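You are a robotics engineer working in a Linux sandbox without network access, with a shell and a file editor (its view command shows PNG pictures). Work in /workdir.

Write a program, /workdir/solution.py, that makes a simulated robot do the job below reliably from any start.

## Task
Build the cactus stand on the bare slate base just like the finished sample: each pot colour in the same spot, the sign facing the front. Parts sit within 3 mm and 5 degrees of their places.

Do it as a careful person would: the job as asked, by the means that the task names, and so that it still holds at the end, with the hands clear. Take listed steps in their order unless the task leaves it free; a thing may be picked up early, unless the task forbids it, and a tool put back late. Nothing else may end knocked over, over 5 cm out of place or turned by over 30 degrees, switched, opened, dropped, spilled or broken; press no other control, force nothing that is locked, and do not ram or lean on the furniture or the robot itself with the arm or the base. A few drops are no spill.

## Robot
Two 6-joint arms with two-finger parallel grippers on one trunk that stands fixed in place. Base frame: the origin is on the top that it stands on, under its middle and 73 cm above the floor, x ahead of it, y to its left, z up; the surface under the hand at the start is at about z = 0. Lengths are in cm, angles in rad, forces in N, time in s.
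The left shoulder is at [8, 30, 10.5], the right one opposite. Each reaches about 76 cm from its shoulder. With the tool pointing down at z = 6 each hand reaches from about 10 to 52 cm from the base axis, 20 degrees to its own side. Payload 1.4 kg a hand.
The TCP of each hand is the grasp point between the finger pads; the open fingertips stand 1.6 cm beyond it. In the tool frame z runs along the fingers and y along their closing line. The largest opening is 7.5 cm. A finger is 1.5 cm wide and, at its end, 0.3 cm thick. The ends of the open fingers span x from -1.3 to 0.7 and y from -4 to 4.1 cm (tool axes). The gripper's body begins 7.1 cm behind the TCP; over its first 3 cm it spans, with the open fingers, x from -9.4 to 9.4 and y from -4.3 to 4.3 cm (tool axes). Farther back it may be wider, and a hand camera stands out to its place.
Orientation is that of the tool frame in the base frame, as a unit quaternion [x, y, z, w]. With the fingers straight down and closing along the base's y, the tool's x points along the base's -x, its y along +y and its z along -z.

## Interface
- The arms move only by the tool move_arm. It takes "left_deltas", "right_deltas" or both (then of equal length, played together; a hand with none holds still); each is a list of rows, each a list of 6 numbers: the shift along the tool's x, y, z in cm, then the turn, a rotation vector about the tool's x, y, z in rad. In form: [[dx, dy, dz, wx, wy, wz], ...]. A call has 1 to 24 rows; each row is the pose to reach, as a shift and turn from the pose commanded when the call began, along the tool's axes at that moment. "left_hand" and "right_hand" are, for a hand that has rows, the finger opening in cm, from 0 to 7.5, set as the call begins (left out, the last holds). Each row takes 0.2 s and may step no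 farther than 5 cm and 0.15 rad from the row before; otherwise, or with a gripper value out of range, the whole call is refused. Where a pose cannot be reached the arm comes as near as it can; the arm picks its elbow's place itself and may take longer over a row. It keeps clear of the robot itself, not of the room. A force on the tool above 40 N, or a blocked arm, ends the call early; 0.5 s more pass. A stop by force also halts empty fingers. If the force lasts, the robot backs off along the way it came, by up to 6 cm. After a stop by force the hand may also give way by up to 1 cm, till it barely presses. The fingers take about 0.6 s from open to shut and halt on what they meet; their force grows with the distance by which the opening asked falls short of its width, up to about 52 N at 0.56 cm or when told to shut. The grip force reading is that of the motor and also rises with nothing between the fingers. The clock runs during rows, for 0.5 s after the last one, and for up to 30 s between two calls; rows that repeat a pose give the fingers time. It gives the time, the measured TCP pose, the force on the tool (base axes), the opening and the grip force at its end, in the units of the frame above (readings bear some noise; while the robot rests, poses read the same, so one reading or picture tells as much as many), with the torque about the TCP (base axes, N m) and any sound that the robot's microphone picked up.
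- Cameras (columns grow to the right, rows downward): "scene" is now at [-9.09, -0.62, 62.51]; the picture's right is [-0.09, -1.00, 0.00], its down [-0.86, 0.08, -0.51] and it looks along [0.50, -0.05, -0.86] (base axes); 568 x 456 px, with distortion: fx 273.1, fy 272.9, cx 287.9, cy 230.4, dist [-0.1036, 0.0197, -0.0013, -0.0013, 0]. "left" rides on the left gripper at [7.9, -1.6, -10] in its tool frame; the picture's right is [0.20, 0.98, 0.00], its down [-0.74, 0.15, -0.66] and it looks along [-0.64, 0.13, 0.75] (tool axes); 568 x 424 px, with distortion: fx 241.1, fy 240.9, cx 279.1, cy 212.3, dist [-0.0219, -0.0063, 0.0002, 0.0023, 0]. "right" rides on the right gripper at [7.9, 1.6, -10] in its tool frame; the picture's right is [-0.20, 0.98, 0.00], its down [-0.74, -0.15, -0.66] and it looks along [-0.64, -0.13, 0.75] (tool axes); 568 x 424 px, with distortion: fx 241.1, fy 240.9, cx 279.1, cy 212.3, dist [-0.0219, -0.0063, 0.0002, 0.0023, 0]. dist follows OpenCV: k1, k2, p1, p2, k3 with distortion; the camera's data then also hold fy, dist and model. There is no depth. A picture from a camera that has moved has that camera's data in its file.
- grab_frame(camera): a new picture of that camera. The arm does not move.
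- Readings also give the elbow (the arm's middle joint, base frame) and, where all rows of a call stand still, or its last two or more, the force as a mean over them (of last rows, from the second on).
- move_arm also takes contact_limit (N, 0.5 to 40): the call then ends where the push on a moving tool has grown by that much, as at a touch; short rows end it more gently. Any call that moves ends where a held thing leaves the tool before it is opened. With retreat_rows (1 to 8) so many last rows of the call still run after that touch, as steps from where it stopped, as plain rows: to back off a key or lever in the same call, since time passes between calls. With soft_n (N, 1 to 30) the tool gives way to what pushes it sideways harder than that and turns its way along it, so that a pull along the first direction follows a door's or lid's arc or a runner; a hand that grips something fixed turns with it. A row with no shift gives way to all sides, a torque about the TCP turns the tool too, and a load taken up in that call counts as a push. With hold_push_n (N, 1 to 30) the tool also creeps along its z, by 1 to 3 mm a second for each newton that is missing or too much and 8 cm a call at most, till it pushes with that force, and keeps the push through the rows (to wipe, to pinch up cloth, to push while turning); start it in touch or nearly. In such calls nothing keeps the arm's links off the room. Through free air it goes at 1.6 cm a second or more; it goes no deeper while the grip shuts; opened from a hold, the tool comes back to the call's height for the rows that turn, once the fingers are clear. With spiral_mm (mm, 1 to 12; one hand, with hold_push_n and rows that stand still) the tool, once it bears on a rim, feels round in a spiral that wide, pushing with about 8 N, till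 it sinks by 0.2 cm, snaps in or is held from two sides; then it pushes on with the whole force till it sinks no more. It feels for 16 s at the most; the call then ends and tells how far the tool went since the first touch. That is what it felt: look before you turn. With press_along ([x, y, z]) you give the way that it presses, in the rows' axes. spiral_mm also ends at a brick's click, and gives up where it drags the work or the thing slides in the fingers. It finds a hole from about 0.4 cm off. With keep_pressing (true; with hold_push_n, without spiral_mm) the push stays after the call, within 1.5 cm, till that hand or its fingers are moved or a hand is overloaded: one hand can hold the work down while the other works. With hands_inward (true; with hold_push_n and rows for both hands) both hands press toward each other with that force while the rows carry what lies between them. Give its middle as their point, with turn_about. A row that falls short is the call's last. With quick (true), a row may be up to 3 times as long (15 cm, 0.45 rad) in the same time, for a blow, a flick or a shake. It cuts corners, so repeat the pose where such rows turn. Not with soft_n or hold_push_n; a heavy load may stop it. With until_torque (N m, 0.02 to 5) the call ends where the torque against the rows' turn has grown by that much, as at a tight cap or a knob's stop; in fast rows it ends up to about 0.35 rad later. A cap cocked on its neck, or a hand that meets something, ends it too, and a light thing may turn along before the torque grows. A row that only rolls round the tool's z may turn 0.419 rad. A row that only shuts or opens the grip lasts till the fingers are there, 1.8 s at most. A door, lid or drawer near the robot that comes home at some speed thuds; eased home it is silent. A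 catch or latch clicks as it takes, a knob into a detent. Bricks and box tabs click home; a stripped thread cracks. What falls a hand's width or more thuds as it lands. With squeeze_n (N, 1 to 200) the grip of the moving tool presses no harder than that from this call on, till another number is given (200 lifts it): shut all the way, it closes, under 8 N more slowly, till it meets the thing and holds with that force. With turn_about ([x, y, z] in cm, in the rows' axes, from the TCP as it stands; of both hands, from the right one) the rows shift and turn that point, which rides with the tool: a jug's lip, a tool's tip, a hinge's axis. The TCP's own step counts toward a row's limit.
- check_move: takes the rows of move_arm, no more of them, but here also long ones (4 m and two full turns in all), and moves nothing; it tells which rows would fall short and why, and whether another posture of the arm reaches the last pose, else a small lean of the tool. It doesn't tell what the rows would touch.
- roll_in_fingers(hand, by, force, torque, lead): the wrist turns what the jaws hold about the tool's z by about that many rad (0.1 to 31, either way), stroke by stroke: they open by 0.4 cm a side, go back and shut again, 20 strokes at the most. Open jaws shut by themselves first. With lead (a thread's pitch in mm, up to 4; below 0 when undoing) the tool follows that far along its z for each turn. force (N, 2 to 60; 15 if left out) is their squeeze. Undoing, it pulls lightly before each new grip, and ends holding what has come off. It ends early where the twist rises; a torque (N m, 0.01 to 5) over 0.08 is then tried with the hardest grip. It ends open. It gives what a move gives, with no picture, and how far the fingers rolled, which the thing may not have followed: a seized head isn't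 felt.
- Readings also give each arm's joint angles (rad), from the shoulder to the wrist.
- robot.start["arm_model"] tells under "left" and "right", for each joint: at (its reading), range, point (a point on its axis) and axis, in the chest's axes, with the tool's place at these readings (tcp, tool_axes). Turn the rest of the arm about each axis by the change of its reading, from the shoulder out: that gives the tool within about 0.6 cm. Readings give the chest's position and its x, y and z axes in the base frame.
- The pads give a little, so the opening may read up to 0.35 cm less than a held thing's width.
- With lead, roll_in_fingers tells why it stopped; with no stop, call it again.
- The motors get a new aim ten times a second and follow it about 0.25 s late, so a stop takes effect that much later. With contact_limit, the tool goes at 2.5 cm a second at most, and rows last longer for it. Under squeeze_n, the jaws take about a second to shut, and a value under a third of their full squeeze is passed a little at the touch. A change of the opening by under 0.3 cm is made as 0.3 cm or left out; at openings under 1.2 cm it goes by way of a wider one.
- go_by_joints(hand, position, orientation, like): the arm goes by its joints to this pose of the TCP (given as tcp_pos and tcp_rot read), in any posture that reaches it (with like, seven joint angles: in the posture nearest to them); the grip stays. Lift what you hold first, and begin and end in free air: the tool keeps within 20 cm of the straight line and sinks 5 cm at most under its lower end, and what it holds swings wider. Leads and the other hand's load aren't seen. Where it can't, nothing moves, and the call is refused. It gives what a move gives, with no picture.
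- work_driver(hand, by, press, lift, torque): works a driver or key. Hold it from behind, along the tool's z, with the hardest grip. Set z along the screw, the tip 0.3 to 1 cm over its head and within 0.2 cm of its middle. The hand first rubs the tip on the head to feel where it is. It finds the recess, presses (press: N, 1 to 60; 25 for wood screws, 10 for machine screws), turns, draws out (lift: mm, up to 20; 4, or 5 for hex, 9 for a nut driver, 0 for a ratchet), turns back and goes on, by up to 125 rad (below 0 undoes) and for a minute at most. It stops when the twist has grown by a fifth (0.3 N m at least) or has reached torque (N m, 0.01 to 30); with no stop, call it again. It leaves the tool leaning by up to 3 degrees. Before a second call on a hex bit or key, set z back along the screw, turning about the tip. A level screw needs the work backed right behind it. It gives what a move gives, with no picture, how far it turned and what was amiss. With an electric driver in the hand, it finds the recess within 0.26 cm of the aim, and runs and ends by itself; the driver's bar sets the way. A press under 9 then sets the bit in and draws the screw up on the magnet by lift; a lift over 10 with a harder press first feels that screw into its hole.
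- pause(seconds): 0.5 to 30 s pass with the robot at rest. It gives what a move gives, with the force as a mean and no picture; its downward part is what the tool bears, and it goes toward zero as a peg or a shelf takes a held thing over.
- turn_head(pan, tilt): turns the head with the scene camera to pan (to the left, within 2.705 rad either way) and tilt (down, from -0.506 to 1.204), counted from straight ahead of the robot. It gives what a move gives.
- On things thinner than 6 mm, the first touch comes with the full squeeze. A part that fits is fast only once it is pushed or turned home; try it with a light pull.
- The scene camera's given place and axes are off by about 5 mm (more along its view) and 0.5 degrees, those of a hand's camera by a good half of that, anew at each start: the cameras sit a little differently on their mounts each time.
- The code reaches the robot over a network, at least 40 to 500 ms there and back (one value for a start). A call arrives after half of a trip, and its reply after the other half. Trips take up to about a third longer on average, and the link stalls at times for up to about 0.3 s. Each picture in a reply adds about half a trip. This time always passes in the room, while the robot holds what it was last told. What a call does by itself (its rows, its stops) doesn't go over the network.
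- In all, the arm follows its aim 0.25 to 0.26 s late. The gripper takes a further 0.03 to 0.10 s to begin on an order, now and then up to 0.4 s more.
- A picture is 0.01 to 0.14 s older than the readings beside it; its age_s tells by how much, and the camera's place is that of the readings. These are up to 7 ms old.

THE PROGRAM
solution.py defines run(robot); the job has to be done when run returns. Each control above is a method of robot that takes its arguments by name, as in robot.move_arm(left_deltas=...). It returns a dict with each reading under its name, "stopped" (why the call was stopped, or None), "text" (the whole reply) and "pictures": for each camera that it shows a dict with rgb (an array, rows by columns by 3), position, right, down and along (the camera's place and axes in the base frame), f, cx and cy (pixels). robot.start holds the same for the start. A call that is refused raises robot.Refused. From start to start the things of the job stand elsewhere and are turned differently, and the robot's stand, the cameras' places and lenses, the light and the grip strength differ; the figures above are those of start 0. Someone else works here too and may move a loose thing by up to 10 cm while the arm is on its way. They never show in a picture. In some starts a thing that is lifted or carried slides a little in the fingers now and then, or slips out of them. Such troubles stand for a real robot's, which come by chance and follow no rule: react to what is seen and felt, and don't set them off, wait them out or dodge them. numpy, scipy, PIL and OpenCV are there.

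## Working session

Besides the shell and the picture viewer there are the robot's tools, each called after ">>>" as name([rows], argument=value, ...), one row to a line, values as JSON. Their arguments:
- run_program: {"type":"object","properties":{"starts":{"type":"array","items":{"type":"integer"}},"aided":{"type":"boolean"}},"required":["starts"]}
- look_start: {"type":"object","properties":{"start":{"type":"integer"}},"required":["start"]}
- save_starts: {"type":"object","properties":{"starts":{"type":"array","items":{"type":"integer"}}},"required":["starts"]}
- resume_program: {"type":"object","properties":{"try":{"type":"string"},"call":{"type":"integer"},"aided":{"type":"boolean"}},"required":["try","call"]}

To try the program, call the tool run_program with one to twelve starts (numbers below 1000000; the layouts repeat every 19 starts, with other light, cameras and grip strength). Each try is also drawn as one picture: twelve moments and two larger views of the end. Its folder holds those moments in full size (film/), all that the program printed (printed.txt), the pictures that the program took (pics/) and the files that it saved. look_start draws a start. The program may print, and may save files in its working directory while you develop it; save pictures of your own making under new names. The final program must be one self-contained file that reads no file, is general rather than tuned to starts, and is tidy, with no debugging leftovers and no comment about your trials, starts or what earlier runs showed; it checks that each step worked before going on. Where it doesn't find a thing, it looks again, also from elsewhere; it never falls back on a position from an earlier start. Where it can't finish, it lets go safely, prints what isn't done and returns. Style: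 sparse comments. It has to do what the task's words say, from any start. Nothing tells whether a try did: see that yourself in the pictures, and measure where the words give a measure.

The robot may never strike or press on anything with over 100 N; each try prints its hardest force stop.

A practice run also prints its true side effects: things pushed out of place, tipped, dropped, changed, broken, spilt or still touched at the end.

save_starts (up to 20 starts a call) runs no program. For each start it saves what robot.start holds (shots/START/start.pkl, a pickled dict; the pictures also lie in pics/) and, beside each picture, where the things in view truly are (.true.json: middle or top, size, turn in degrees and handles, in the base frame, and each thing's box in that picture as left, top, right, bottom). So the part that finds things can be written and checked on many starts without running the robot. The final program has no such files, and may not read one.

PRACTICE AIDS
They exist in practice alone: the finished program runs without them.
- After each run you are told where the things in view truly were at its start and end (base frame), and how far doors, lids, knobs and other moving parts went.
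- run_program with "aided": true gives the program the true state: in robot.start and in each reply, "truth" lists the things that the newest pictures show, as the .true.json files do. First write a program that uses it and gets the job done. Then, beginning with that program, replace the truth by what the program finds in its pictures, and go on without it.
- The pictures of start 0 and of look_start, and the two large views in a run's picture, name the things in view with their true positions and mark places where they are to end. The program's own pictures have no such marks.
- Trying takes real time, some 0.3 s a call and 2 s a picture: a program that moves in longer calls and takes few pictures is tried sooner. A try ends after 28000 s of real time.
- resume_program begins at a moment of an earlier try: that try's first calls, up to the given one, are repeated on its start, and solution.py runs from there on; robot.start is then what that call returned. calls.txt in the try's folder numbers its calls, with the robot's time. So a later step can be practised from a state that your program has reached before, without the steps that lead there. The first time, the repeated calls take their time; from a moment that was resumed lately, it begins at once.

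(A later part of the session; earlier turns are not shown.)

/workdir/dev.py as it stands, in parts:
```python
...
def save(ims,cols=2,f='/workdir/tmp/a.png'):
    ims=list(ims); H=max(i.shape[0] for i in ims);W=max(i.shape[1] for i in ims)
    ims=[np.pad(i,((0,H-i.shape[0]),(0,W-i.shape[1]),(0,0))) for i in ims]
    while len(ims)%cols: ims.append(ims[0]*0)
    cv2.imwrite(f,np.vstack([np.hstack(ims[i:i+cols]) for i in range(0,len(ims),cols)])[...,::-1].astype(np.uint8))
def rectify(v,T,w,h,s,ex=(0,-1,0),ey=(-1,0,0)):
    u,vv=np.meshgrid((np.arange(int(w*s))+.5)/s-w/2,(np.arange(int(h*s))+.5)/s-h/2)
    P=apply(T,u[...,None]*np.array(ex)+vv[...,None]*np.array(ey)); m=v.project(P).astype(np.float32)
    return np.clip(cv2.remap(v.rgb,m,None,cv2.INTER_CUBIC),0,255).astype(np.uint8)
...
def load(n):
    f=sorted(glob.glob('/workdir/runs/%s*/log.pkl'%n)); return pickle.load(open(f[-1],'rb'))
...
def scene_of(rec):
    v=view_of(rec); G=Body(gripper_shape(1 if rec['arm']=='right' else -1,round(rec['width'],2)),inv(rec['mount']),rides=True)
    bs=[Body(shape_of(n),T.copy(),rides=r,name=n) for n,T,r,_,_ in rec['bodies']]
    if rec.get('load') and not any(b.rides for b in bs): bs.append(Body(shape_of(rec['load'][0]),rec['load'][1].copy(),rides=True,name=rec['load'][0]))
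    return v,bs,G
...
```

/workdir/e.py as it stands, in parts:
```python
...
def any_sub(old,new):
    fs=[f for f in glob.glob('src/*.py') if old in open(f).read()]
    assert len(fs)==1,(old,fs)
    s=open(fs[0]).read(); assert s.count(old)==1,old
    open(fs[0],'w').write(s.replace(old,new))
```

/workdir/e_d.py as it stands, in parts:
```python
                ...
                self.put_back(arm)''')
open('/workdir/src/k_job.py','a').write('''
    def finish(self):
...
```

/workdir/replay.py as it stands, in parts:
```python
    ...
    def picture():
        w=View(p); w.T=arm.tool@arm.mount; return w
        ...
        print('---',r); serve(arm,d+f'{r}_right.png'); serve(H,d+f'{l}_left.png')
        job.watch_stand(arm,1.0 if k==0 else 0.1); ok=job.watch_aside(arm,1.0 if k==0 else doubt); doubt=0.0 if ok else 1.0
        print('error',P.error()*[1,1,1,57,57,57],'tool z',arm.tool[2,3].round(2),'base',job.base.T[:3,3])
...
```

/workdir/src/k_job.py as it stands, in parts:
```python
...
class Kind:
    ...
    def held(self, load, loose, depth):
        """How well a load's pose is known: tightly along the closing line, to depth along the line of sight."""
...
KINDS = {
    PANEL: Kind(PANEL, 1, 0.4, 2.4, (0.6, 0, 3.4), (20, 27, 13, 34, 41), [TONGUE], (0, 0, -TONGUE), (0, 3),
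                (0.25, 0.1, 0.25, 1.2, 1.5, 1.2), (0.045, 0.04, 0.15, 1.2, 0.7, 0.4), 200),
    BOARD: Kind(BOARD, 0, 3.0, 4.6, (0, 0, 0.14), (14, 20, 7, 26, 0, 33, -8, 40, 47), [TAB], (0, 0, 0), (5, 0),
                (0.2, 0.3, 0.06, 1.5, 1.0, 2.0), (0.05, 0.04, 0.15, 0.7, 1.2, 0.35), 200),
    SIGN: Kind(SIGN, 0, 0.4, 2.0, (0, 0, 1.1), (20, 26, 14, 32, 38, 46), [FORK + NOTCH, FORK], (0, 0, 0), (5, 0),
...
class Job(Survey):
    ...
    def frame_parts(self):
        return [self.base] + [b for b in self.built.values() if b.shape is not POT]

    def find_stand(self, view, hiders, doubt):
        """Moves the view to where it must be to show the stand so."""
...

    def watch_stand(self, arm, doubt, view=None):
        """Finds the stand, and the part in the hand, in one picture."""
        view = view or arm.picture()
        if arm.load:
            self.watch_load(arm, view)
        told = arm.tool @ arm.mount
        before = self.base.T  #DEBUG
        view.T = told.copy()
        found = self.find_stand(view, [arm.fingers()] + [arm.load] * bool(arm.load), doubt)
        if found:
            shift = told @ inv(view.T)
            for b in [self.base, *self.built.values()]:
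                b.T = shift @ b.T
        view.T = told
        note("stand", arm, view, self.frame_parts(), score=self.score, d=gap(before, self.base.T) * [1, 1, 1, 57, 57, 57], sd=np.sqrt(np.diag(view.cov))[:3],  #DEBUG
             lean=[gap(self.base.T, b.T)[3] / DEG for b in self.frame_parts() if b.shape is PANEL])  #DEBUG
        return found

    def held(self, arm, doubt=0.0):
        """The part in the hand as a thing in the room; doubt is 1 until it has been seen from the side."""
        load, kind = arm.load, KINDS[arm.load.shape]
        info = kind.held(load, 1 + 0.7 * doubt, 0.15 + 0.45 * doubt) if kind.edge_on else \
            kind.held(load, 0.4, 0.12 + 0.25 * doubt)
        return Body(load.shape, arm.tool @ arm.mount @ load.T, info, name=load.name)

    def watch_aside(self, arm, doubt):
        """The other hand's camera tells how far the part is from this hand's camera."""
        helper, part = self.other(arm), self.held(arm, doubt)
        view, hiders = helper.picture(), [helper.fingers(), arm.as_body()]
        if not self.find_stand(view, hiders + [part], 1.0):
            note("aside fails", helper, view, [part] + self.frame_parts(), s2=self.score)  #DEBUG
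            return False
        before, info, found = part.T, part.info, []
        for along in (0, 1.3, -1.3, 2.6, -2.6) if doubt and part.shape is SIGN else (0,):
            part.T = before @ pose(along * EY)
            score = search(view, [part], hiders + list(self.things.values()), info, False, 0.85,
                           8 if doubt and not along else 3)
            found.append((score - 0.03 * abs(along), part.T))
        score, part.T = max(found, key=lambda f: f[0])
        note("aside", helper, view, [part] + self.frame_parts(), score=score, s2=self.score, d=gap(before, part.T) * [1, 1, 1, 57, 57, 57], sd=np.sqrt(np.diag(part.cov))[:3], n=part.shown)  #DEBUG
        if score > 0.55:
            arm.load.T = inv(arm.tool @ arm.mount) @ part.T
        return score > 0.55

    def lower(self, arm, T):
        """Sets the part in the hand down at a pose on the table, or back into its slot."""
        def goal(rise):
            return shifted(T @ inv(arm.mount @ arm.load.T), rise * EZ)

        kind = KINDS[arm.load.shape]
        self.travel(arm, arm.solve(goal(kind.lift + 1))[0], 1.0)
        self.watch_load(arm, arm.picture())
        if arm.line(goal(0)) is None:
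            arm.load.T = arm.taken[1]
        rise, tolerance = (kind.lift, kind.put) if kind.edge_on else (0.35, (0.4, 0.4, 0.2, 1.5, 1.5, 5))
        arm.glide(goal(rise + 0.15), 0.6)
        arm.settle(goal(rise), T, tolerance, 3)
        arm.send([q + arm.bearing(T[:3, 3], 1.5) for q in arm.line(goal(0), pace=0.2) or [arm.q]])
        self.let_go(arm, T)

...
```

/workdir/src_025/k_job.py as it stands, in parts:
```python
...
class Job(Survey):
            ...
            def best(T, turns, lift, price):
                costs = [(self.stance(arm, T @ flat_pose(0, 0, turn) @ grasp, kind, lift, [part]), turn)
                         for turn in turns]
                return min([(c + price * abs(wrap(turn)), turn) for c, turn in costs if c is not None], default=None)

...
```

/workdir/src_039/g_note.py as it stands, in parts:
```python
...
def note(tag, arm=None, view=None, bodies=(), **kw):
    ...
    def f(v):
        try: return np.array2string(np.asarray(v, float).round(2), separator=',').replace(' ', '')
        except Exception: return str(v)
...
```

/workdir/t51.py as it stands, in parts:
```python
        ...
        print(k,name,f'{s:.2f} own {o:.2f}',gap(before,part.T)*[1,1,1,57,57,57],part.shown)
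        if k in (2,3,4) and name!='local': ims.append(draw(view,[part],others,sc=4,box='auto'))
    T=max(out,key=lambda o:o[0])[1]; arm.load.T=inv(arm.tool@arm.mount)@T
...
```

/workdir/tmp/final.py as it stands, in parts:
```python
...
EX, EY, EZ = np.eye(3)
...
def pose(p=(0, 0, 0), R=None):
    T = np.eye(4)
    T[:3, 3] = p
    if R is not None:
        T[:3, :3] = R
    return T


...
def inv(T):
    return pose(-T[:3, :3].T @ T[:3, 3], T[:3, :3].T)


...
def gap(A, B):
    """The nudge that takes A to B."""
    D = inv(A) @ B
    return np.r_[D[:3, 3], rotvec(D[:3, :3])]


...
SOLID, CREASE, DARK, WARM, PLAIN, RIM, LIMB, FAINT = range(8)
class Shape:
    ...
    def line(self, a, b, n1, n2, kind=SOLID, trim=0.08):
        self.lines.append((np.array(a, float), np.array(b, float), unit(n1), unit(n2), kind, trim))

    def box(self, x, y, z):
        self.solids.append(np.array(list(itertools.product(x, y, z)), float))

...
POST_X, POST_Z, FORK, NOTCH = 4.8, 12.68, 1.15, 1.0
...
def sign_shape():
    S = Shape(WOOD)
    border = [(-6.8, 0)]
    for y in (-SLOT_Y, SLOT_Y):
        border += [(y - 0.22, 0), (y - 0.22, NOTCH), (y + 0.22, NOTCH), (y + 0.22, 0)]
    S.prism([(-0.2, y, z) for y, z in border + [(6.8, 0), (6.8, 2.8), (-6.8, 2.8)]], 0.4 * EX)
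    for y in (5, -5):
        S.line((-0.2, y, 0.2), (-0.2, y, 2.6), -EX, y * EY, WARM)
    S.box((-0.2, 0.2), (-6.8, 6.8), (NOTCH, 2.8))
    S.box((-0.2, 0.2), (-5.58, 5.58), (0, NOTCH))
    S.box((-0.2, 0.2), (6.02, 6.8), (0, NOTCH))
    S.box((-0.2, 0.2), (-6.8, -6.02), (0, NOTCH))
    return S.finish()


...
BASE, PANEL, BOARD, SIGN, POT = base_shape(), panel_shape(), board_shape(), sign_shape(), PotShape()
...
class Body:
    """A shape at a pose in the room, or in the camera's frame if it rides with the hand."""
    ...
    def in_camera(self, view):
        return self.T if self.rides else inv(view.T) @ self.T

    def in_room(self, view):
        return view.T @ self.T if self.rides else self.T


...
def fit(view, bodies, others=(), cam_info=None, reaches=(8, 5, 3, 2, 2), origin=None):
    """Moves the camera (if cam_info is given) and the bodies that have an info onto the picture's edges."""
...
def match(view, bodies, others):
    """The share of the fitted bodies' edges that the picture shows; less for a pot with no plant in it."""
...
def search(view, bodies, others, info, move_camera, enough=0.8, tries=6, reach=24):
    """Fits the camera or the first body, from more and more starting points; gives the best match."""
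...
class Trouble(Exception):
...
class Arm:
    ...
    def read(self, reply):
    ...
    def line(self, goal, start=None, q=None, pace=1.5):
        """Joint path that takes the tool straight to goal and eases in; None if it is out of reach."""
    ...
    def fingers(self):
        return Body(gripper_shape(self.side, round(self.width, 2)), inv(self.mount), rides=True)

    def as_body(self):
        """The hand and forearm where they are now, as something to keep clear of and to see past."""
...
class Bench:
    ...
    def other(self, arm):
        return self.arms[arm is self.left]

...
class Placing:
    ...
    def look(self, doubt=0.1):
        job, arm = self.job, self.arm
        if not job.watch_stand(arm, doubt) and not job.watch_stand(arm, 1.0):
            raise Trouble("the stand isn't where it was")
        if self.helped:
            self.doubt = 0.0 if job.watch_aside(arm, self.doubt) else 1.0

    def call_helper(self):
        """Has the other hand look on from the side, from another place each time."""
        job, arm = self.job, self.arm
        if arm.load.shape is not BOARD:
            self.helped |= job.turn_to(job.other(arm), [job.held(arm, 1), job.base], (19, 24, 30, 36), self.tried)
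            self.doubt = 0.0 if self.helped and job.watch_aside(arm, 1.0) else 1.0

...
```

View /workdir/tmp/a.png

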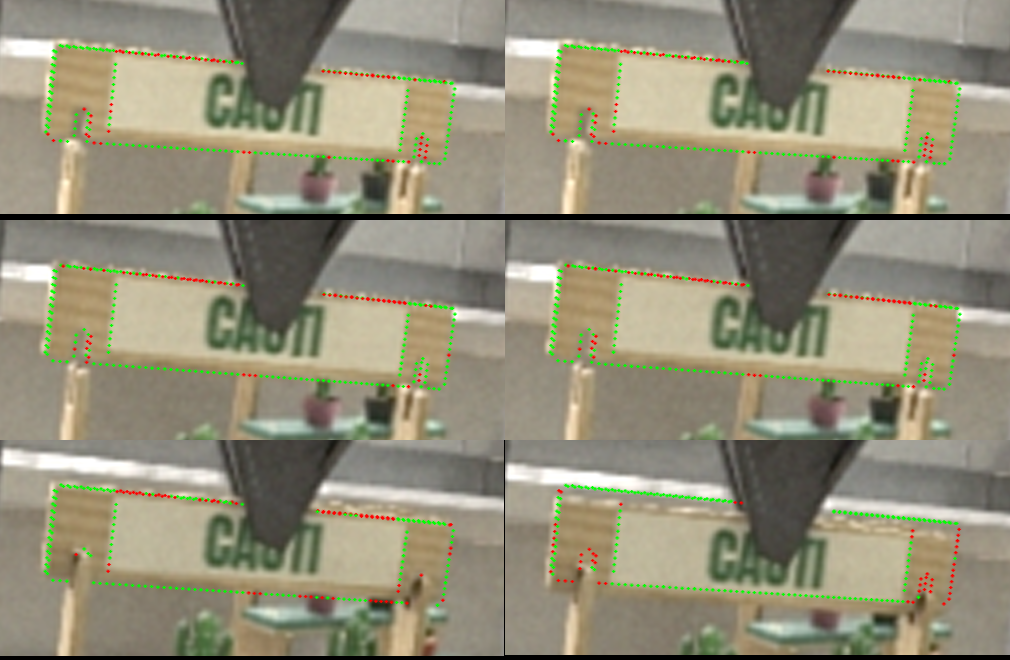

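```bash
cd /workdir && cat > t52.py <<'E'
from dev import *
ims=[];prof=[]
for d in sorted(glob.glob('runs/03[78]*')+glob.glob('runs/040*')):
    L=pickle.load(open(d+'/log.pkl','rb'))
    for i,r in enumerate(L):
        if r['tag'] in('part sign',) and r['kw']['score']>0.75 and 'rgb' in r:
            v,bs,G=scene_of(r); b=bs[0]; eye=inv(b.in_camera(v))[:3,3]
            if eye[0]>-8: continue
            im=rectify(v,b.in_room(v)@pose((-0.2,0,1.4)),15,4,40,(0,-1,0),(0,0,-1))
            ims.append(im); w=im[:,np.r_[120:190,410:480]].astype(float).mean(1); prof.append(w); break
print(len(ims)); save(ims[:16],2)
p=np.mean(prof,0); z=1.4+2-(np.arange(160)+.5)/40
for k in range(10,150,3): print(f'{z[k]:.2f}',p[k].round(0),round(p[k,0]-p[k,2]))
E
python t52.py
```

```text
14
3.14 [218. 201. 161.] 57
3.06 [221. 202. 158.] 63
2.99 [223. 203. 158.] 65
2.91 [221. 201. 158.] 63
2.84 [202. 184. 144.] 58
2.76 [166. 150. 114.] 51
2.69 [133. 121.  90.] 44
2.61 [121. 113.  85.] 36
2.54 [125. 119.  95.] 29
2.46 [130. 126. 105.] 24
2.39 [131. 130. 111.] 21
2.31 [131. 130. 112.] 19
2.24 [130. 130. 113.] 18
2.16 [129. 129. 112.] 17
2.09 [128. 129. 112.] 17
2.01 [128. 128. 111.] 17
1.94 [127. 127. 110.] 17
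1.86 [127. 127. 110.] 17
1.79 [126. 126. 109.] 17
1.71 [125. 125. 108.] 17
1.64 [124. 124. 107.] 17
1.56 [123. 122. 106.] 17
1.49 [121. 121. 104.] 16
1.41 [119. 119. 103.] 16
1.34 [117. 117. 101.] 16
1.26 [115. 115.  99.] 16
1.19 [112. 112.  96.] 15
1.11 [109. 109.  94.] 15
1.04 [106. 106.  91.] 15
0.96 [103. 103.  89.] 14
0.89 [101. 101.  87.] 14
0.81 [100.  99.  85.] 14
0.74 [98. 97. 83.] 15
0.66 [96. 94. 80.] 16
0.59 [91. 86. 72.] 18
0.51 [82. 75. 60.] 21
0.44 [73. 64. 48.] 25
0.36 [68. 56. 40.] 28
0.29 [66. 52. 35.] 31
0.21 [66. 51. 33.] 33
0.14 [68. 51. 33.] 35
0.06 [70. 52. 34.] 36
-0.01 [71. 54. 34.] 37
-0.09 [73. 55. 36.] 37
-0.16 [75. 56. 37.] 38
-0.24 [76. 58. 38.] 38
-0.31 [78. 59. 39.] 39
```

View /workdir/tmp/a.png

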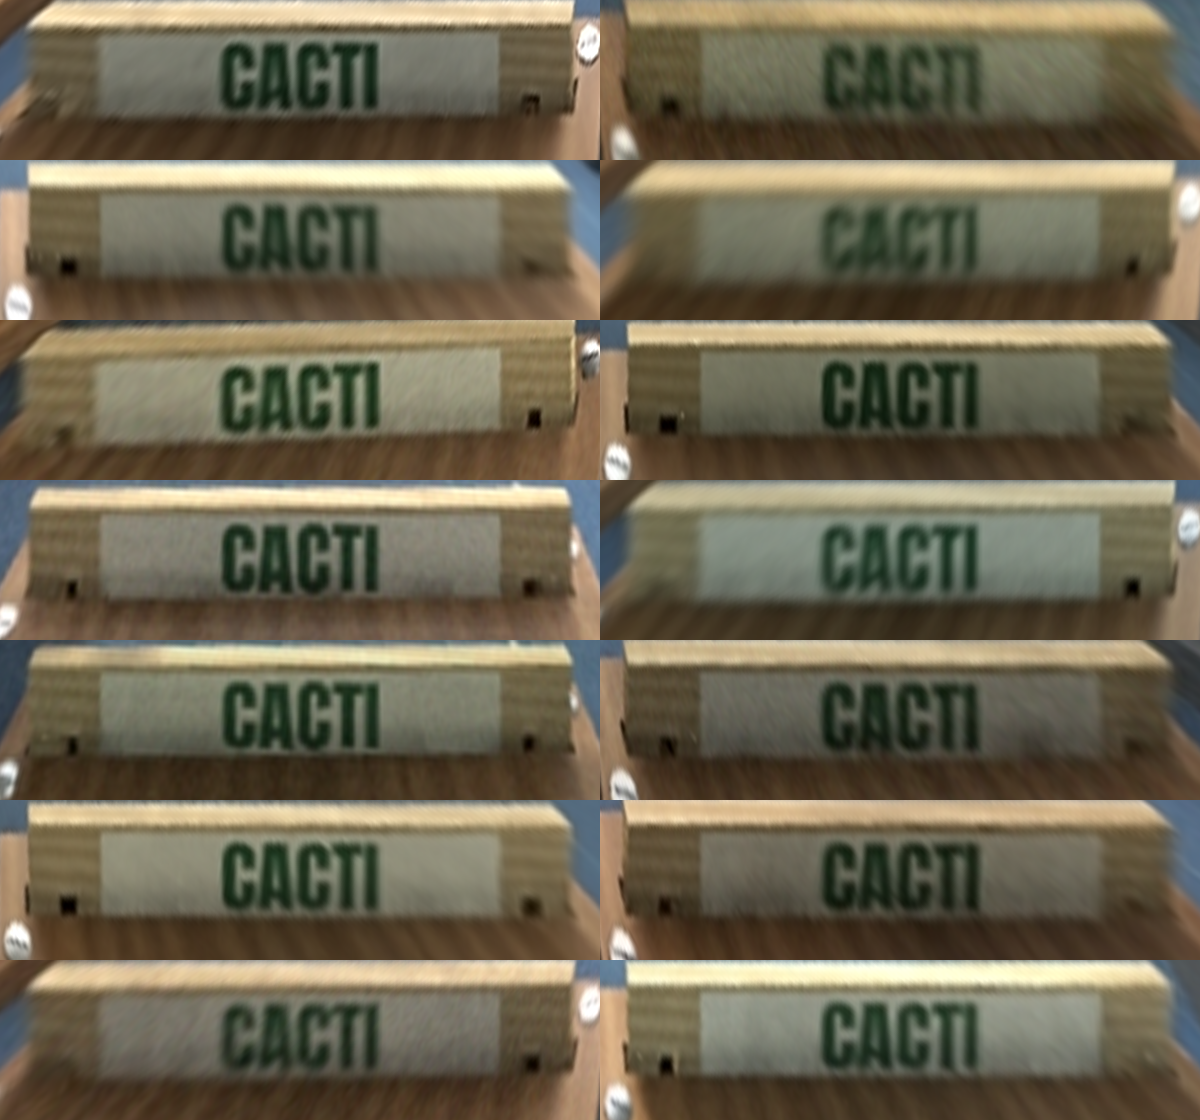

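```bash
cd /workdir && cat > t52.py <<'E'
from dev import *
ims=[];prof=[]
for d in sorted(glob.glob('runs/03[78]*')+glob.glob('runs/040*')):
    L=pickle.load(open(d+'/log.pkl','rb')); best=None
    for i,r in enumerate(L):
        if r['tag'] in('aside',) and r['bodies'][0][0]=='sign' and r['kw']['score']>0.7 and 'rgb' in r:
            v,bs,G=scene_of(r); b=bs[0]; eye=inv(b.in_camera(v))[:3,3]
            if eye[0]>-8: continue
            if best is None or r['kw']['score']>best[0]: best=(r['kw']['score'],v,b,eye)
    if best:
        _,v,b,eye=best
        im=rectify(v,b.in_room(v)@pose((-0.2,0,1.4)),15,4,40,(0,-1,0),(0,0,-1))
        ims.append(im); w=im[:,np.r_[120:190,410:480]].astype(float).mean(1); prof.append(w); print(d,eye,round(best[0],2))
print(len(ims)); save(ims[:14],2)
p=np.mean(prof,0); z=1.4+2-(np.arange(160)+.5)/40
for k in list(range(16,44,2))+list(range(110,146,2)): print(f'{z[k]:.2f}',p[k].round(0),round(p[k,0]-p[k,2]))
E
python t52.py
```

```text
runs/037_start133 [-25.235  16.757   6.187] 0.91
runs/037_start135 [-28.846  11.17    6.437] 0.88
runs/037_start136 [-28.956  10.456   3.389] 0.96
runs/037_start138 [-26.483  15.186   4.522] 0.75
runs/037_start139 [-29.129  10.052   5.053] 0.96
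runs/037_start140 [-14.617  26.078   3.896] 0.9
runs/037_start141 [-28.25   12.214   3.679] 0.9
runs/037_start144 [-30.029   7.973   3.144] 0.92
runs/037_start146 [-12.389  26.617   6.634] 0.85
runs/037_start147 [-28.405  10.848   4.799] 0.91
runs/037_start148 [-27.723  13.972   5.208] 0.96
runs/037_start150 [-10.306  26.993   4.79 ] 0.87
runs/038_start134 [-28.791  10.747   4.977] 0.87
runs/038_start137 [-25.196  17.576   5.747] 0.86
runs/038_start138 [-26.459  15.156   4.545] 0.92
runs/038_start142 [-24.428  17.921   3.373] 0.86
runs/038_start143 [-25.976  15.787   3.363] 0.93
runs/038_start145 [-27.522  14.094   5.764] 0.93
runs/038_start149 [-27.708  13.497   5.612] 0.86
runs/038_start151 [-26.853  15.061   4.766] 0.92
runs/038_start152 [-24.487  17.813   4.624] 0.95
runs/038_start157 [-26.859  14.747   5.847] 0.88
runs/038_start163 [-26.167  16.181   5.074] 0.93
runs/038_start169 [-25.527  16.412   4.643] 0.97
runs/040_start171 [-25.057  17.374   5.79 ] 0.88
runs/040_start179 [-28.516  11.473   6.09 ] 0.87
runs/040_start180 [-24.811  18.239   4.558] 0.86
runs/040_start182 [-25.885  16.852   2.892] 0.88
28
2.99 [152. 148. 133.] 19
2.94 [155. 150. 133.] 22
2.89 [157. 150. 131.] 26
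2.84 [157. 150. 128.] 30
2.79 [157. 148. 124.] 33
2.74 [155. 145. 119.] 36
2.69 [153. 143. 116.] 37
2.64 [153. 143. 116.] 37
2.59 [155. 146. 118.] 37
2.54 [158. 150. 123.] 35
2.49 [161. 154. 127.] 34
2.44 [163. 157. 130.] 33
2.39 [164. 158. 132.] 32
2.34 [164. 159. 133.] 31
0.64 [159. 155. 130.] 30
0.59 [159. 155. 128.] 31
0.54 [158. 152. 125.] 32
0.49 [155. 148. 120.] 34
0.44 [150. 143. 114.] 36
0.39 [144. 136. 106.] 39
0.34 [139. 129.  98.] 41
0.29 [133. 122.  91.] 42
0.24 [128. 117.  86.] 43
0.19 [124. 113.  82.] 42
0.14 [120. 110.  80.] 40
0.09 [116. 107.  79.] 38
0.04 [112. 104.  78.] 34
-0.01 [108. 102.  78.] 30
-0.06 [105. 100.  79.] 26
-0.11 [102.  99.  79.] 23
-0.16 [100.  98.  80.] 20
-0.21 [99. 97. 80.] 18
```

View /workdir/tmp/a.png

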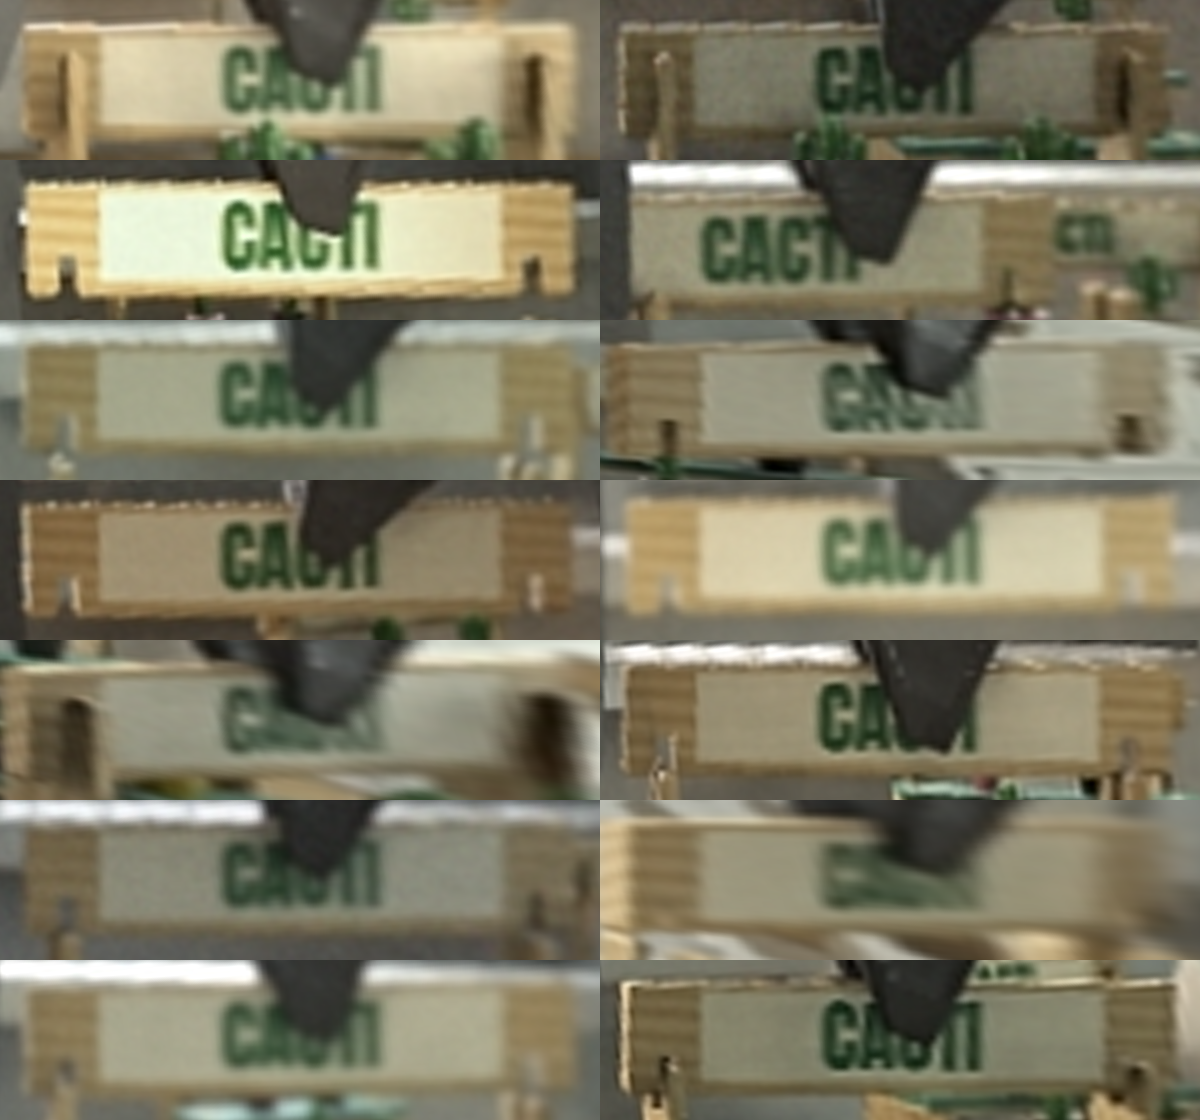

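```bash
cd /workdir && cat src/d_arm.py; cat src/g_note.py; cat e.py
```

```text
# ---------------------------------------------------------------- an arm

JOINTS = [0, 1, 3, 4, 5, 6]
FRICTION = np.array([0.007, 0.017, 0.015, 0.011, 0.012, 0.011])
SCATTER = np.array([0.0025, 0.003, 0.004, 0.003, 0.0025, 0.0025])
STIFFNESS = np.array([8000, 8000, 8000, 1000, 1000, 1000])
PLAY = np.array([0.18, 0.05, 0.02, 0.02, 0.1, 0.065]) * DEG
# What the motors don't read: joint offsets, sag under gravity, the tool's seat and the foot's seat.
USUAL = np.r_[np.zeros(6), np.array([0, 0.2, -0.15, 1.6, 2.8, -1]) * DEG, 0.24, 0, -0.1, np.zeros(9)]
UNUSUAL = np.r_[np.array([1, 1, 1, 3, 3, 3, 0.01, 0.5, 0.5, 1.5, 1.5, 1]) * DEG, [0.08] * 3, [0.4 * DEG] * 3,
                0.6, 0.6, 0.08, 0.002, 0.002, 0.015]


class Trouble(Exception):
    pass


class Blocked(Trouble):
    """The hand can't be brought there that way."""


class Arm:
    def __init__(self, robot, name):
        self.robot, self.name, self.side = robot, name, 1 if name == "right" else -1
        start = robot.start
        model = start["arm_model"][name]
        chest = pose(start["chest position"], frame(*start["chest axes"]))
        self.zero, self.limits = np.array(model["at"])[JOINTS], np.array(model["range"])[JOINTS]
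        self.points = apply(chest, np.array(model["point"])[JOINTS])
        self.axes = unit(np.array(model["axis"])[JOINTS]) @ chest[:3, :3].T
        self.home = chest @ pose(model["tcp"], frame(*model["tool_axes"]))
        self.errors, self.friction, self.play = USUAL.copy(), FRICTION.copy(), np.zeros(6)
        self.read(start)
        self.mount = inv(self.told) @ View(start["pictures"][name]).told
        self.aim, self.aim_known = self.motor.copy(), False
        self.lens = View(start["pictures"][name])
        self.lens.rgb = None
        self.load = self.taken = None

    def read(self, reply):
        get = {key[len(self.name) + 1:]: value for key, value in reply.items() if key.startswith(self.name)}
        self.told = pose(get["tcp_pos"], Rotation.from_quat(get["tcp_rot"]).as_matrix())
        self.width = get["gripper_width"]
        self.force = np.array(get["contact_force"], float)  #DEBUG
        q = np.array(get["joint angles"])[JOINTS]
        T, J = self.jacobian(q)
        w = np.array([0.05, 0.05, 0.05, 1, 1, 1])
        J, e = J * w[:, None], self.miss(T, self.told) * w
        self.motor = q + np.linalg.solve(J.T @ J + np.eye(6), J.T @ e)
        self.torque = np.array(get["wrist_torque"])  #DEBUG

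    @property
    def q(self):
        """The joints' angles, which trail the motors' by their play."""
        return self.motor - PLAY * self.play

    # kinematics

    def chain(self, q):
        R, p = np.eye(3), np.zeros(3)
        axes, points = np.empty((6, 3)), np.empty((6, 3))
        for i in range(6):
            axes[i], points[i] = R @ self.axes[i], R @ self.points[i] + p
            R = R @ rot(self.axes[i] * (q[i] - self.zero[i]))
            p = points[i] - R @ self.points[i]
        return pose(p, R) @ self.home, axes, points

    def jacobian(self, q):
        T, axes, points = self.chain(q)
        return T, np.vstack([np.cross(axes, T[:3, 3] - points).T, axes.T])

    @staticmethod
    def miss(T, goal):
        return np.r_[goal[:3, 3] - T[:3, 3], rotvec(goal[:3, :3] @ T[:3, :3].T)]

    def tool_at(self, q, errors=None):
        """Where the tool truly is at these joint angles."""
        errors = self.errors if errors is None else errors
        T, axes, points = self.chain(q)
        lever = np.zeros(6)
        for mass, at, last in ((0.5, points[2], 2), (0.5, points[3], 3), (1.0, T[:3, 3] - 10 * T[:3, 2], 6)):
            d = at - points[:last]
            lever[:last] += mass * (d[:, 0] * axes[:last, 1] - d[:, 1] * axes[:last, 0]) / 30
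        T = self.chain(q + errors[:6] + errors[6:12] * lever)[0]
        return pose(errors[18:21], rot(errors[21:])) @ nudge(T, errors[12:18])

    @property
    def tool(self):
        return self.tool_at(self.q)

    def solve(self, goal, q=None, margin=0.035):
        """Joint angles that put the tool at goal, and by how much (cm) they miss it."""
        if q is None:
            away = goal[:3, 3] - 14 * goal[:3, 2] - self.points[0]
            turn = np.arctan2(away[1], away[0])
            roll = wrap(turn - np.arctan2(-goal[0, 1], goal[1, 1]))
            q = np.array([self.side * turn, 0.1, 1.7, 1.1, 1.57, self.side * roll])
        low, high = self.limits[:, 0] + margin, self.limits[:, 1] - margin
        q, w = np.clip(q, low, high), np.array([1, 1, 1, 8, 8, 8])
        for _ in range(25):
            J, e = self.jacobian(q)[1] * w[:, None], self.miss(self.tool_at(q), goal) * w
            step = np.linalg.solve(J.T @ J + 0.2 * np.eye(6), J.T @ e)
            J = J * ~((q <= low) & (step < 0) | (q >= high) & (step > 0))
            step = np.linalg.solve(J.T @ J + 0.2 * np.eye(6), J.T @ e)
            q = np.clip(q + step * min(1, 0.4 / (np.abs(step).max() + 1e-9)), low, high)
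            if np.abs(step).max() < 3e-4:
                break
        return q, np.linalg.norm(e)

    # motion

    def jump(self, q):
        T = self.chain(q)[0]
        self.read(self.robot.go_by_joints(hand=self.name, position=T[:3, 3].tolist(),
                                          orientation=Rotation.from_matrix(T[:3, :3]).as_quat().tolist(),
                                          like=np.insert(q, 2, 0.0).tolist()))
        self.aim, self.aim_known = q.copy(), True

    def send(self, aims, opening=None, check=False, **options):
        """Gives the motors these aims, a row each."""
        if not self.aim_known:
            with contextlib.suppress(self.robot.Refused):
                self.jump(self.motor)
        rows = [self.aim]
        for q in aims:
            step = gap(self.chain(rows[-1])[0], self.chain(q)[0])
            parts = 1 + int(max(np.linalg.norm(step[:3]) / 4.3, np.linalg.norm(step[3:]) / 0.125))
            rows += list(np.linspace(rows[-1], q, parts + 1)[1:])
        if opening is not None:
            options[self.name + "_hand"] = float(opening)
        for k in range(1, len(rows), 24):
            part, origin, motor = rows[k:k + 24], self.chain(self.aim)[0], self.motor
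            deltas = {self.name + "_deltas": [gap(origin, self.chain(q)[0]).tolist() for q in part]}
            if check and "would fall short" in self.robot.check_move(**deltas)["text"]:
                note("SHORT", self, text=self.robot.last["text"][:200], first=part[0], last=part[-1])  #DEBUG
                raise Blocked(f"the {self.name} arm would fall short")
            reply = self.robot.move_arm(**deltas, **options)
            self.read(reply)
            for q in part[:-1] + [None]:
                moved = self.motor if q is None else np.clip(motor, q - self.friction, q + self.friction)
                self.play, motor = np.clip(self.play + (moved - motor) / PLAY, -1, 1), moved
            self.aim = part[-1].copy()
            if reply["stopped"] or "out of reach" in reply["text"] or np.abs(self.aim - self.motor).max() > 0.25:
                note("STOP", self, text=str(reply["stopped"]) + str([l for l in reply["text"].split("\n") if "reach" in l]), lag=self.aim - self.motor)  #DEBUG
                self.aim, self.aim_known = self.motor.copy(), False
                raise Trouble(f"the {self.name} arm stopped: {reply['stopped'] or 'it fell short'}")

    def follow(self, path, opening=None):
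        """Takes the joints along a path, leading each by its play and friction."""
        at, motor, aims = self.q, self.motor, []
        for q in path:
            way = np.sign(q - at) * (np.abs(q - at) > 0.0015)
            at, motor = np.where(way, q, at), np.where(way, q + way * PLAY, motor)
            aims.append(np.clip(motor + way * self.friction, self.limits[:, 0] + 0.008, self.limits[:, 1] - 0.008))
        self.send(aims, opening, check=True)

    def line(self, goal, start=None, q=None, pace=1.5):
        """Joint path that takes the tool straight to goal and eases in; None if it is out of reach."""
        start, q = self.tool if start is None else start, self.q if q is None else q
        d = gap(start, goal)
        n = 2 + int(max(np.linalg.norm(d[:3]), np.linalg.norm(d[3:]) * 20) / pace)
        path = []
        for s in 1 - (1 - np.arange(1, n + 1) / n) ** 1.5:
            q, off = self.solve(nudge(start, s * d), q)
            if off > 0.25:
                return None
            path.append(q)
        return path

    def glide(self, goal, pace=1.5, opening=None):
        path = self.line(goal, pace=pace)
        if path is None:
            raise Blocked(f"the {self.name} hand can't reach there")
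        self.follow(path, opening)

    def error(self, goal, where):
        """The shift and turn that would bring the tool to goal, at the pose where and along its axes."""
        return gap(where, goal @ inv(self.tool) @ where)

    def correct(self, error, where, tolerance):
        """One small step, by those joints that do more good than their jerks do harm."""
        _, axes, points = self.chain(self.q)
        R = where[:3, :3]
        J = np.hstack([np.cross(axes, where[:3, 3] - points) @ R, axes @ R]).T / tolerance[:, None]
        e, noise = error / tolerance, (J ** 2).sum(0) * SCATTER ** 2
        best = (np.inf, None)
        for used in itertools.product((False, True), repeat=6):
            used, step = np.array(used), np.zeros(6)
            if used.any():
                A = J[:, used]
                step[used] = np.linalg.solve(A.T @ A + 2500 * np.eye(used.sum()), A.T @ e)
                free = np.clip(self.q + step, self.limits[:, 0] + 0.02, self.limits[:, 1] - 0.02) - self.q
                step = np.where(used, free, 0)
                best = min(best, (((e - J @ step) ** 2).sum() + noise[used].sum(), step), key=lambda b: b[0])
        self.step(best[1])

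    def step(self, step):
        way, before = np.sign(step), self.motor
        idle = np.clip(0.6 * (self.aim - self.motor), -self.friction / 2, self.friction / 2)
        step = step + PLAY * (way - self.play) * np.abs(way)
        self.send([before + np.where(way, step + way * self.friction, idle)])
        lag = (self.aim - self.motor) * way
        learn = np.where((self.motor - before) * way > 0.0015, 0.15, 0.5) * np.abs(way)
        self.friction = np.clip(self.friction + learn * (lag - self.friction), 0.6 * FRICTION, 1.6 * FRICTION)
        STEPS.append((self.name, step, self.motor - before, self.aim - before, idle))  #DEBUG

    def settle(self, goal, where, tolerance, steps=8):
        """Brings the tool to goal within tolerance (cm and degrees, at the pose where)."""
        tolerance = np.array(tolerance, float) * [1, 1, 1, DEG, DEG, DEG]
        for k in range(steps + 1):
            error = self.error(goal, where)
            size = np.abs(error / tolerance).max()
            if size < 1 + 0.08 * k or k == steps:
                note("settle", self, k=k, e=error * [1, 1, 1, 57, 57, 57])  #DEBUG
                return size
            self.correct(error, where, tolerance)

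    def levers(self, point):
        """How far a point that rides with the tool rises for a radian of each joint."""
        _, axes, points = self.chain(self.q)
        return np.cross(axes, point - points)[:, 2]

    def bearing(self, point, force):
        """What the motors' aims must add to press that point straight down with a force."""
        levers = self.levers(point)
        return -levers * force / STIFFNESS - np.sign(levers[1]) * self.friction * np.eye(6)[1]

    def grip(self, opening, **options):
        self.send([self.motor] * (3 if opening else 8), opening, **options)

    def picture(self):
        view = View(self.robot.grab_frame(camera=self.name)["pictures"][self.name])
        view.T = self.tool @ self.mount
        return view

    def fingers(self):
        return Body(gripper_shape(self.side, round(self.width, 2)), inv(self.mount), rides=True)

    def as_body(self):
        """The hand and forearm where they are now, as something to keep clear of and to see past."""
        T = self.tool
        S = copy.copy(gripper_shape(self.side, round(self.width, 2)))
        balls = arm_points(self, self.q, self.width, None)
        balls = balls[(balls[:, 3] > 1) | (np.arange(len(balls)) % 7 == 0)]
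        P = apply(inv(T), balls[:, :3])
        S.blocks = np.c_[P, P, np.maximum(balls[:, 3], 1.0) + 2.5]
        S.radius = np.linalg.norm(P - S.centre, axis=1).max() + 6.5
        return Body(S, T)


#DEBUG>
import pickle, time
np.set_printoptions(precision=2, suppress=True, linewidth=200)
LOG = []; STEPS = []; OUT = open('log.txt', 'w')
def note(tag, arm=None, view=None, bodies=(), **kw):
    rec = dict(tag=tag, kw=kw, arm=arm and arm.name)
    if arm is not None:
        rec.update(q=arm.q.copy(), aim=arm.aim.copy(), tool=arm.tool, mount=arm.mount.copy(), width=arm.width, play=arm.play.copy(), errors=arm.errors.copy(), force=arm.force, torque=arm.torque, motor=arm.motor.copy())
    if view is not None:
        rec.update(rgb=view.rgb.astype(np.uint8), cam=(view.f, view.c, view.dist, view.told, view.T.copy()),
                   bodies=[(b.name, b.T.copy(), b.rides, b.seen, b.shown) for b in bodies], load=arm and arm.load and (arm.load.name, arm.load.T.copy()))
    LOG.append(rec)
    def f(v):
        try: return np.array2string(np.asarray(v, float).round(2), separator=',').replace(' ', '')
        except Exception: return str(v)
    print(len(LOG) - 1, tag, arm.name[0] if arm else '', *[f'{k}={f(v)}' for k, v in kw.items()], file=OUT, flush=True)
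def dump():
    pickle.dump(LOG, open('log.pkl', 'wb')); pickle.dump(STEPS, open('steps.pkl', 'wb'))
#<DEBUG
from ed import *
import glob
def any_sub(old,new):
    fs=[f for f in glob.glob('src/*.py') if old in open(f).read()]
    assert len(fs)==1,(old,fs)
    s=open(fs[0]).read(); assert s.count(old)==1,old
    open(fs[0],'w').write(s.replace(old,new))
```

```bash
cd /workdir && python - <<'E'
from e import *
s=open('src/k_job.py').read()
a=s.index('    def watch_aside(self, arm, doubt):'); b=s.index('    def lower(self, arm, T):')
s=s[:a]+'''    def agreement(self, arm, own, T):
        """How well the hand's own picture bears out a pose of its load."""
        load = Body(arm.load.shape, T, rides=True)
        load.info, others = KINDS[load.shape].held(load, 0.1, 0.02), [arm.fingers()] + list(self.things.values())
        fit(own, [load], others, None, (3, 2))
        return match(own, [load], others)

    def watch_aside(self, arm, doubt, own):
        """The other hand's camera tells how far the part is from this hand's camera."""
        helper, part = self.other(arm), self.held(arm, doubt)
        view, hiders = helper.picture(), [helper.fingers(), arm.as_body()]
        if not self.find_stand(view, hiders + [part], 1.0):
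            note("aside fails", helper, view, [part] + self.frame_parts(), s2=self.score)  #DEBUG
            return False
        before, info, others, edge_on = part.T, part.info, hiders + list(self.things.values()), KINDS[part.shape].edge_on
        found = []
        if edge_on:
            fit(view, [part], others, None, (2, 2, 2))
            found.append((match(view, [part], others), part.T, 0))
        starts = [(0, 0)] * edge_on + [(0, 8 if doubt else 3)]
        for along, tries in starts + [(y, 3) for y in (1.3, -1.3, 2.6, -2.6) if doubt and part.shape is SIGN]:
            part.T = before @ pose(along * EY)
            found.append((search(view, [part], others, info, False, 0.85, tries), part.T, 0.03 * abs(along)))
        to_camera = inv(arm.tool @ arm.mount)
        score, part.T, _ = max(found, key=lambda f: f[0] - f[2] + (edge_on and self.agreement(arm, own, to_camera @ f[1])))
        note("aside", helper, view, [part] + self.frame_parts(), score=score, all=[f[0] for f in found], s2=self.score, d=gap(before, part.T) * [1, 1, 1, 57, 57, 57], sd=np.sqrt(np.diag(part.cov))[:3], n=part.shown)  #DEBUG
        if score > 0.55:
            arm.load.T = to_camera @ part.T
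        return score > 0.55

'''+s[b:]
open('src/k_job.py','w').write(s)
any_sub('''        job, arm = self.job, self.arm
        if not job.watch_stand(arm, doubt) and not job.watch_stand(arm, 1.0):
            raise Trouble("the stand isn't where it was")
        if self.helped:
            self.doubt = 0.0 if job.watch_aside(arm, self.doubt) else 1.0
''','''        job, arm = self.job, self.arm
        view = arm.picture()
        if not job.watch_stand(arm, doubt, view) and not job.watch_stand(arm, 1.0, arm.picture()):
            raise Trouble("the stand isn't where it was")
        if self.helped:
            self.doubt = 0.0 if job.watch_aside(arm, self.doubt, view) else 1.0
''')
any_sub("job.watch_aside(arm, 1.0) else 1.0","job.watch_aside(arm, 1.0, arm.picture()) else 1.0")
any_sub('''    def watch_stand(self, arm, doubt, view=None):
        """Finds the stand, and the part in the hand, in one picture."""
        view = view or arm.picture()
''','''    def watch_stand(self, arm, doubt, view):
        """Finds the stand, and the part in the hand, in one picture."""
''')
any_sub('''    S.box((-0.2, 0.2), (-6.8, 6.8), (NOTCH, 2.8))''','''    S.line((-0.2, -5, 0.4), (-0.2, 5, 0.4), -EX, -EZ, WARM, 0.3)
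    S.box((-0.2, 0.2), (-6.8, 6.8), (NOTCH, 2.8))''')
any_sub("S.line((-0.2, y, 0.2), (-0.2, y, 2.6), -EX, y * EY, WARM)","S.line((-0.2, y, 0.4), (-0.2, y, 2.6), -EX, y * EY, WARM)")
E
grep -n "watch_stand" src/*.py
sed -i 's/job.watch_stand(arm,1.0 if k==0 else 0.1); ok=job.watch_aside(arm,1.0 if k==0 else doubt)/ov=arm.picture(); job.watch_stand(arm,1.0 if k==0 else 0.1,ov); ok=job.watch_aside(arm,1.0 if k==0 else doubt,ov)/' replay.py; python replay.py | grep -E "^error|aside"
```

```text
src/j_place.py:32:        if not job.watch_stand(arm, doubt, view) and not job.watch_stand(arm, 1.0, arm.picture()):
src/k_job.py:241:    def watch_stand(self, arm, doubt, view):
src/k_job.py:388:        for place in places if self.watch_stand(arm, 0.6, view) else ():
error [ 0.101  0.118  3.443 -0.434  0.037 -0.345] tool z 18.38 base [31.675 -5.676 -0.02 ]
error [-0.169  0.189  2.4    0.412 -0.167  0.439] tool z 17.46 base [31.77  -5.773 -0.003]
error [ 0.024 -0.121  2.389 -0.35  -0.679 -0.437] tool z 17.5 base [31.731 -5.806 -0.03 ]
error [-0.045  0.032  2.436  0.311 -0.386 -0.076] tool z 17.52 base [31.687 -5.734 -0.031]
error [-0.012  0.021  1.721  2.445 -0.465 -0.186] tool z 16.58 base [31.629 -5.695 -0.002]
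error [-0.039  0.046  1.271  2.174 -0.067 -0.101] tool z 16.19 base [31.606 -5.745 -0.051]
error [-0.007  0.004  0.72   1.604  0.691  0.139] tool z 15.67 base [31.663 -5.755 -0.007]
error [ 0.018 -0.082  0.261 -0.772 -0.44  -0.236] tool z 15.3 base [31.613 -5.693  0.003]
error [ 0.017 -0.133  0.233  0.102 -0.39  -0.234] tool z 15.11 base [31.711 -5.808 -0.073]
error [ 0.003 -0.13   0.228  0.383  0.255 -0.269] tool z 15.09 base [31.593 -5.645 -0.073]
error [ 0.016 -0.047  0.671 -0.08  -0.465 -0.287] tool z 15.72 base [31.602 -5.616  0.012]
```

```bash
cd /workdir && sed -i 's/if k in (2,3,4) and/if k in (0,4,5) and/' t51.py && python t51.py; grep aside log.txt | head -12
```

```text
0 near 0.75 own 0.79 [ 0.001  0.183 -0.029 -0.517  0.     0.004] 205
0 local 0.76 own 0.78 [ 0.001  0.182 -0.033 -0.499  0.001  0.004] 205
0 search 0.77 own 0.78 [ 0.001  0.179 -0.031 -0.515  0.     0.003] 205
   error [ 0.101  0.118  3.443 -0.434  0.037 -0.345]
1 near 0.77 own 0.89 [-0.001 -0.032 -0.113 -0.148  0.005 -0.012] 267
1 local 0.73 own 0.91 [-0.     0.005 -0.081  0.152  0.002  0.007] 253
1 search 0.73 own 0.86 [ 0.002 -0.041 -0.163 -0.269 -0.001  0.054] 296
   error [-0.169  0.189  2.4    0.412 -0.167  0.439]
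2 near 0.77 own 0.88 [ 0.002 -0.091 -0.067 -0.307 -0.     0.05 ] 295
2 local 0.76 own 0.88 [ 0.002 -0.092 -0.067 -0.324 -0.     0.051] 294
2 search 0.77 own 0.88 [ 0.002 -0.091 -0.067 -0.308 -0.     0.051] 295
   error [ 0.024 -0.121  2.389 -0.35  -0.679 -0.437]
3 near 0.74 own 0.87 [0.002 0.007 0.016 0.258 0.    0.04 ] 294
3 local 0.75 own 0.87 [0.002 0.007 0.018 0.259 0.    0.04 ] 295
3 search 0.75 own 0.87 [0.002 0.006 0.017 0.239 0.    0.04 ] 294
   error [-0.045  0.032  2.436  0.311 -0.386 -0.076]
4 near 0.65 own 0.88 [ 0.002 -0.013 -0.049  0.419 -0.001  0.026] 263
4 local 0.66 own 0.88 [ 0.002 -0.01  -0.049  0.428 -0.001  0.031] 267
4 search 0.76 own 0.90 [ 0.001  0.057  0.263  2.191 -0.001 -0.008] 249
   error [-0.012  0.021  1.721  2.445 -0.465 -0.186]
5 near 0.62 own 0.91 [-0.     0.02  -0.101  0.001  0.     0.002] 213
5 local 0.51 own 0.83 [-0.     0.111 -0.016  2.862  0.    -0.002] 230
5 search 0.51 own 0.83 [-0.     0.097 -0.018  2.894  0.    -0.004] 227
   error [-0.039  0.046  1.271  2.174 -0.067 -0.101]
6 near 0.77 own 0.83 [ 0.001 -0.048  0.023 -0.022  0.001 -0.   ] 232
6 local 0.78 own 0.85 [ 0.001 -0.046  0.027 -0.092  0.001  0.001] 231
6 search 0.78 own 0.84 [ 0.001 -0.047  0.024 -0.009  0.001  0.   ] 231
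   error [-0.007  0.005  0.722  1.522  0.691  0.14 ]
```

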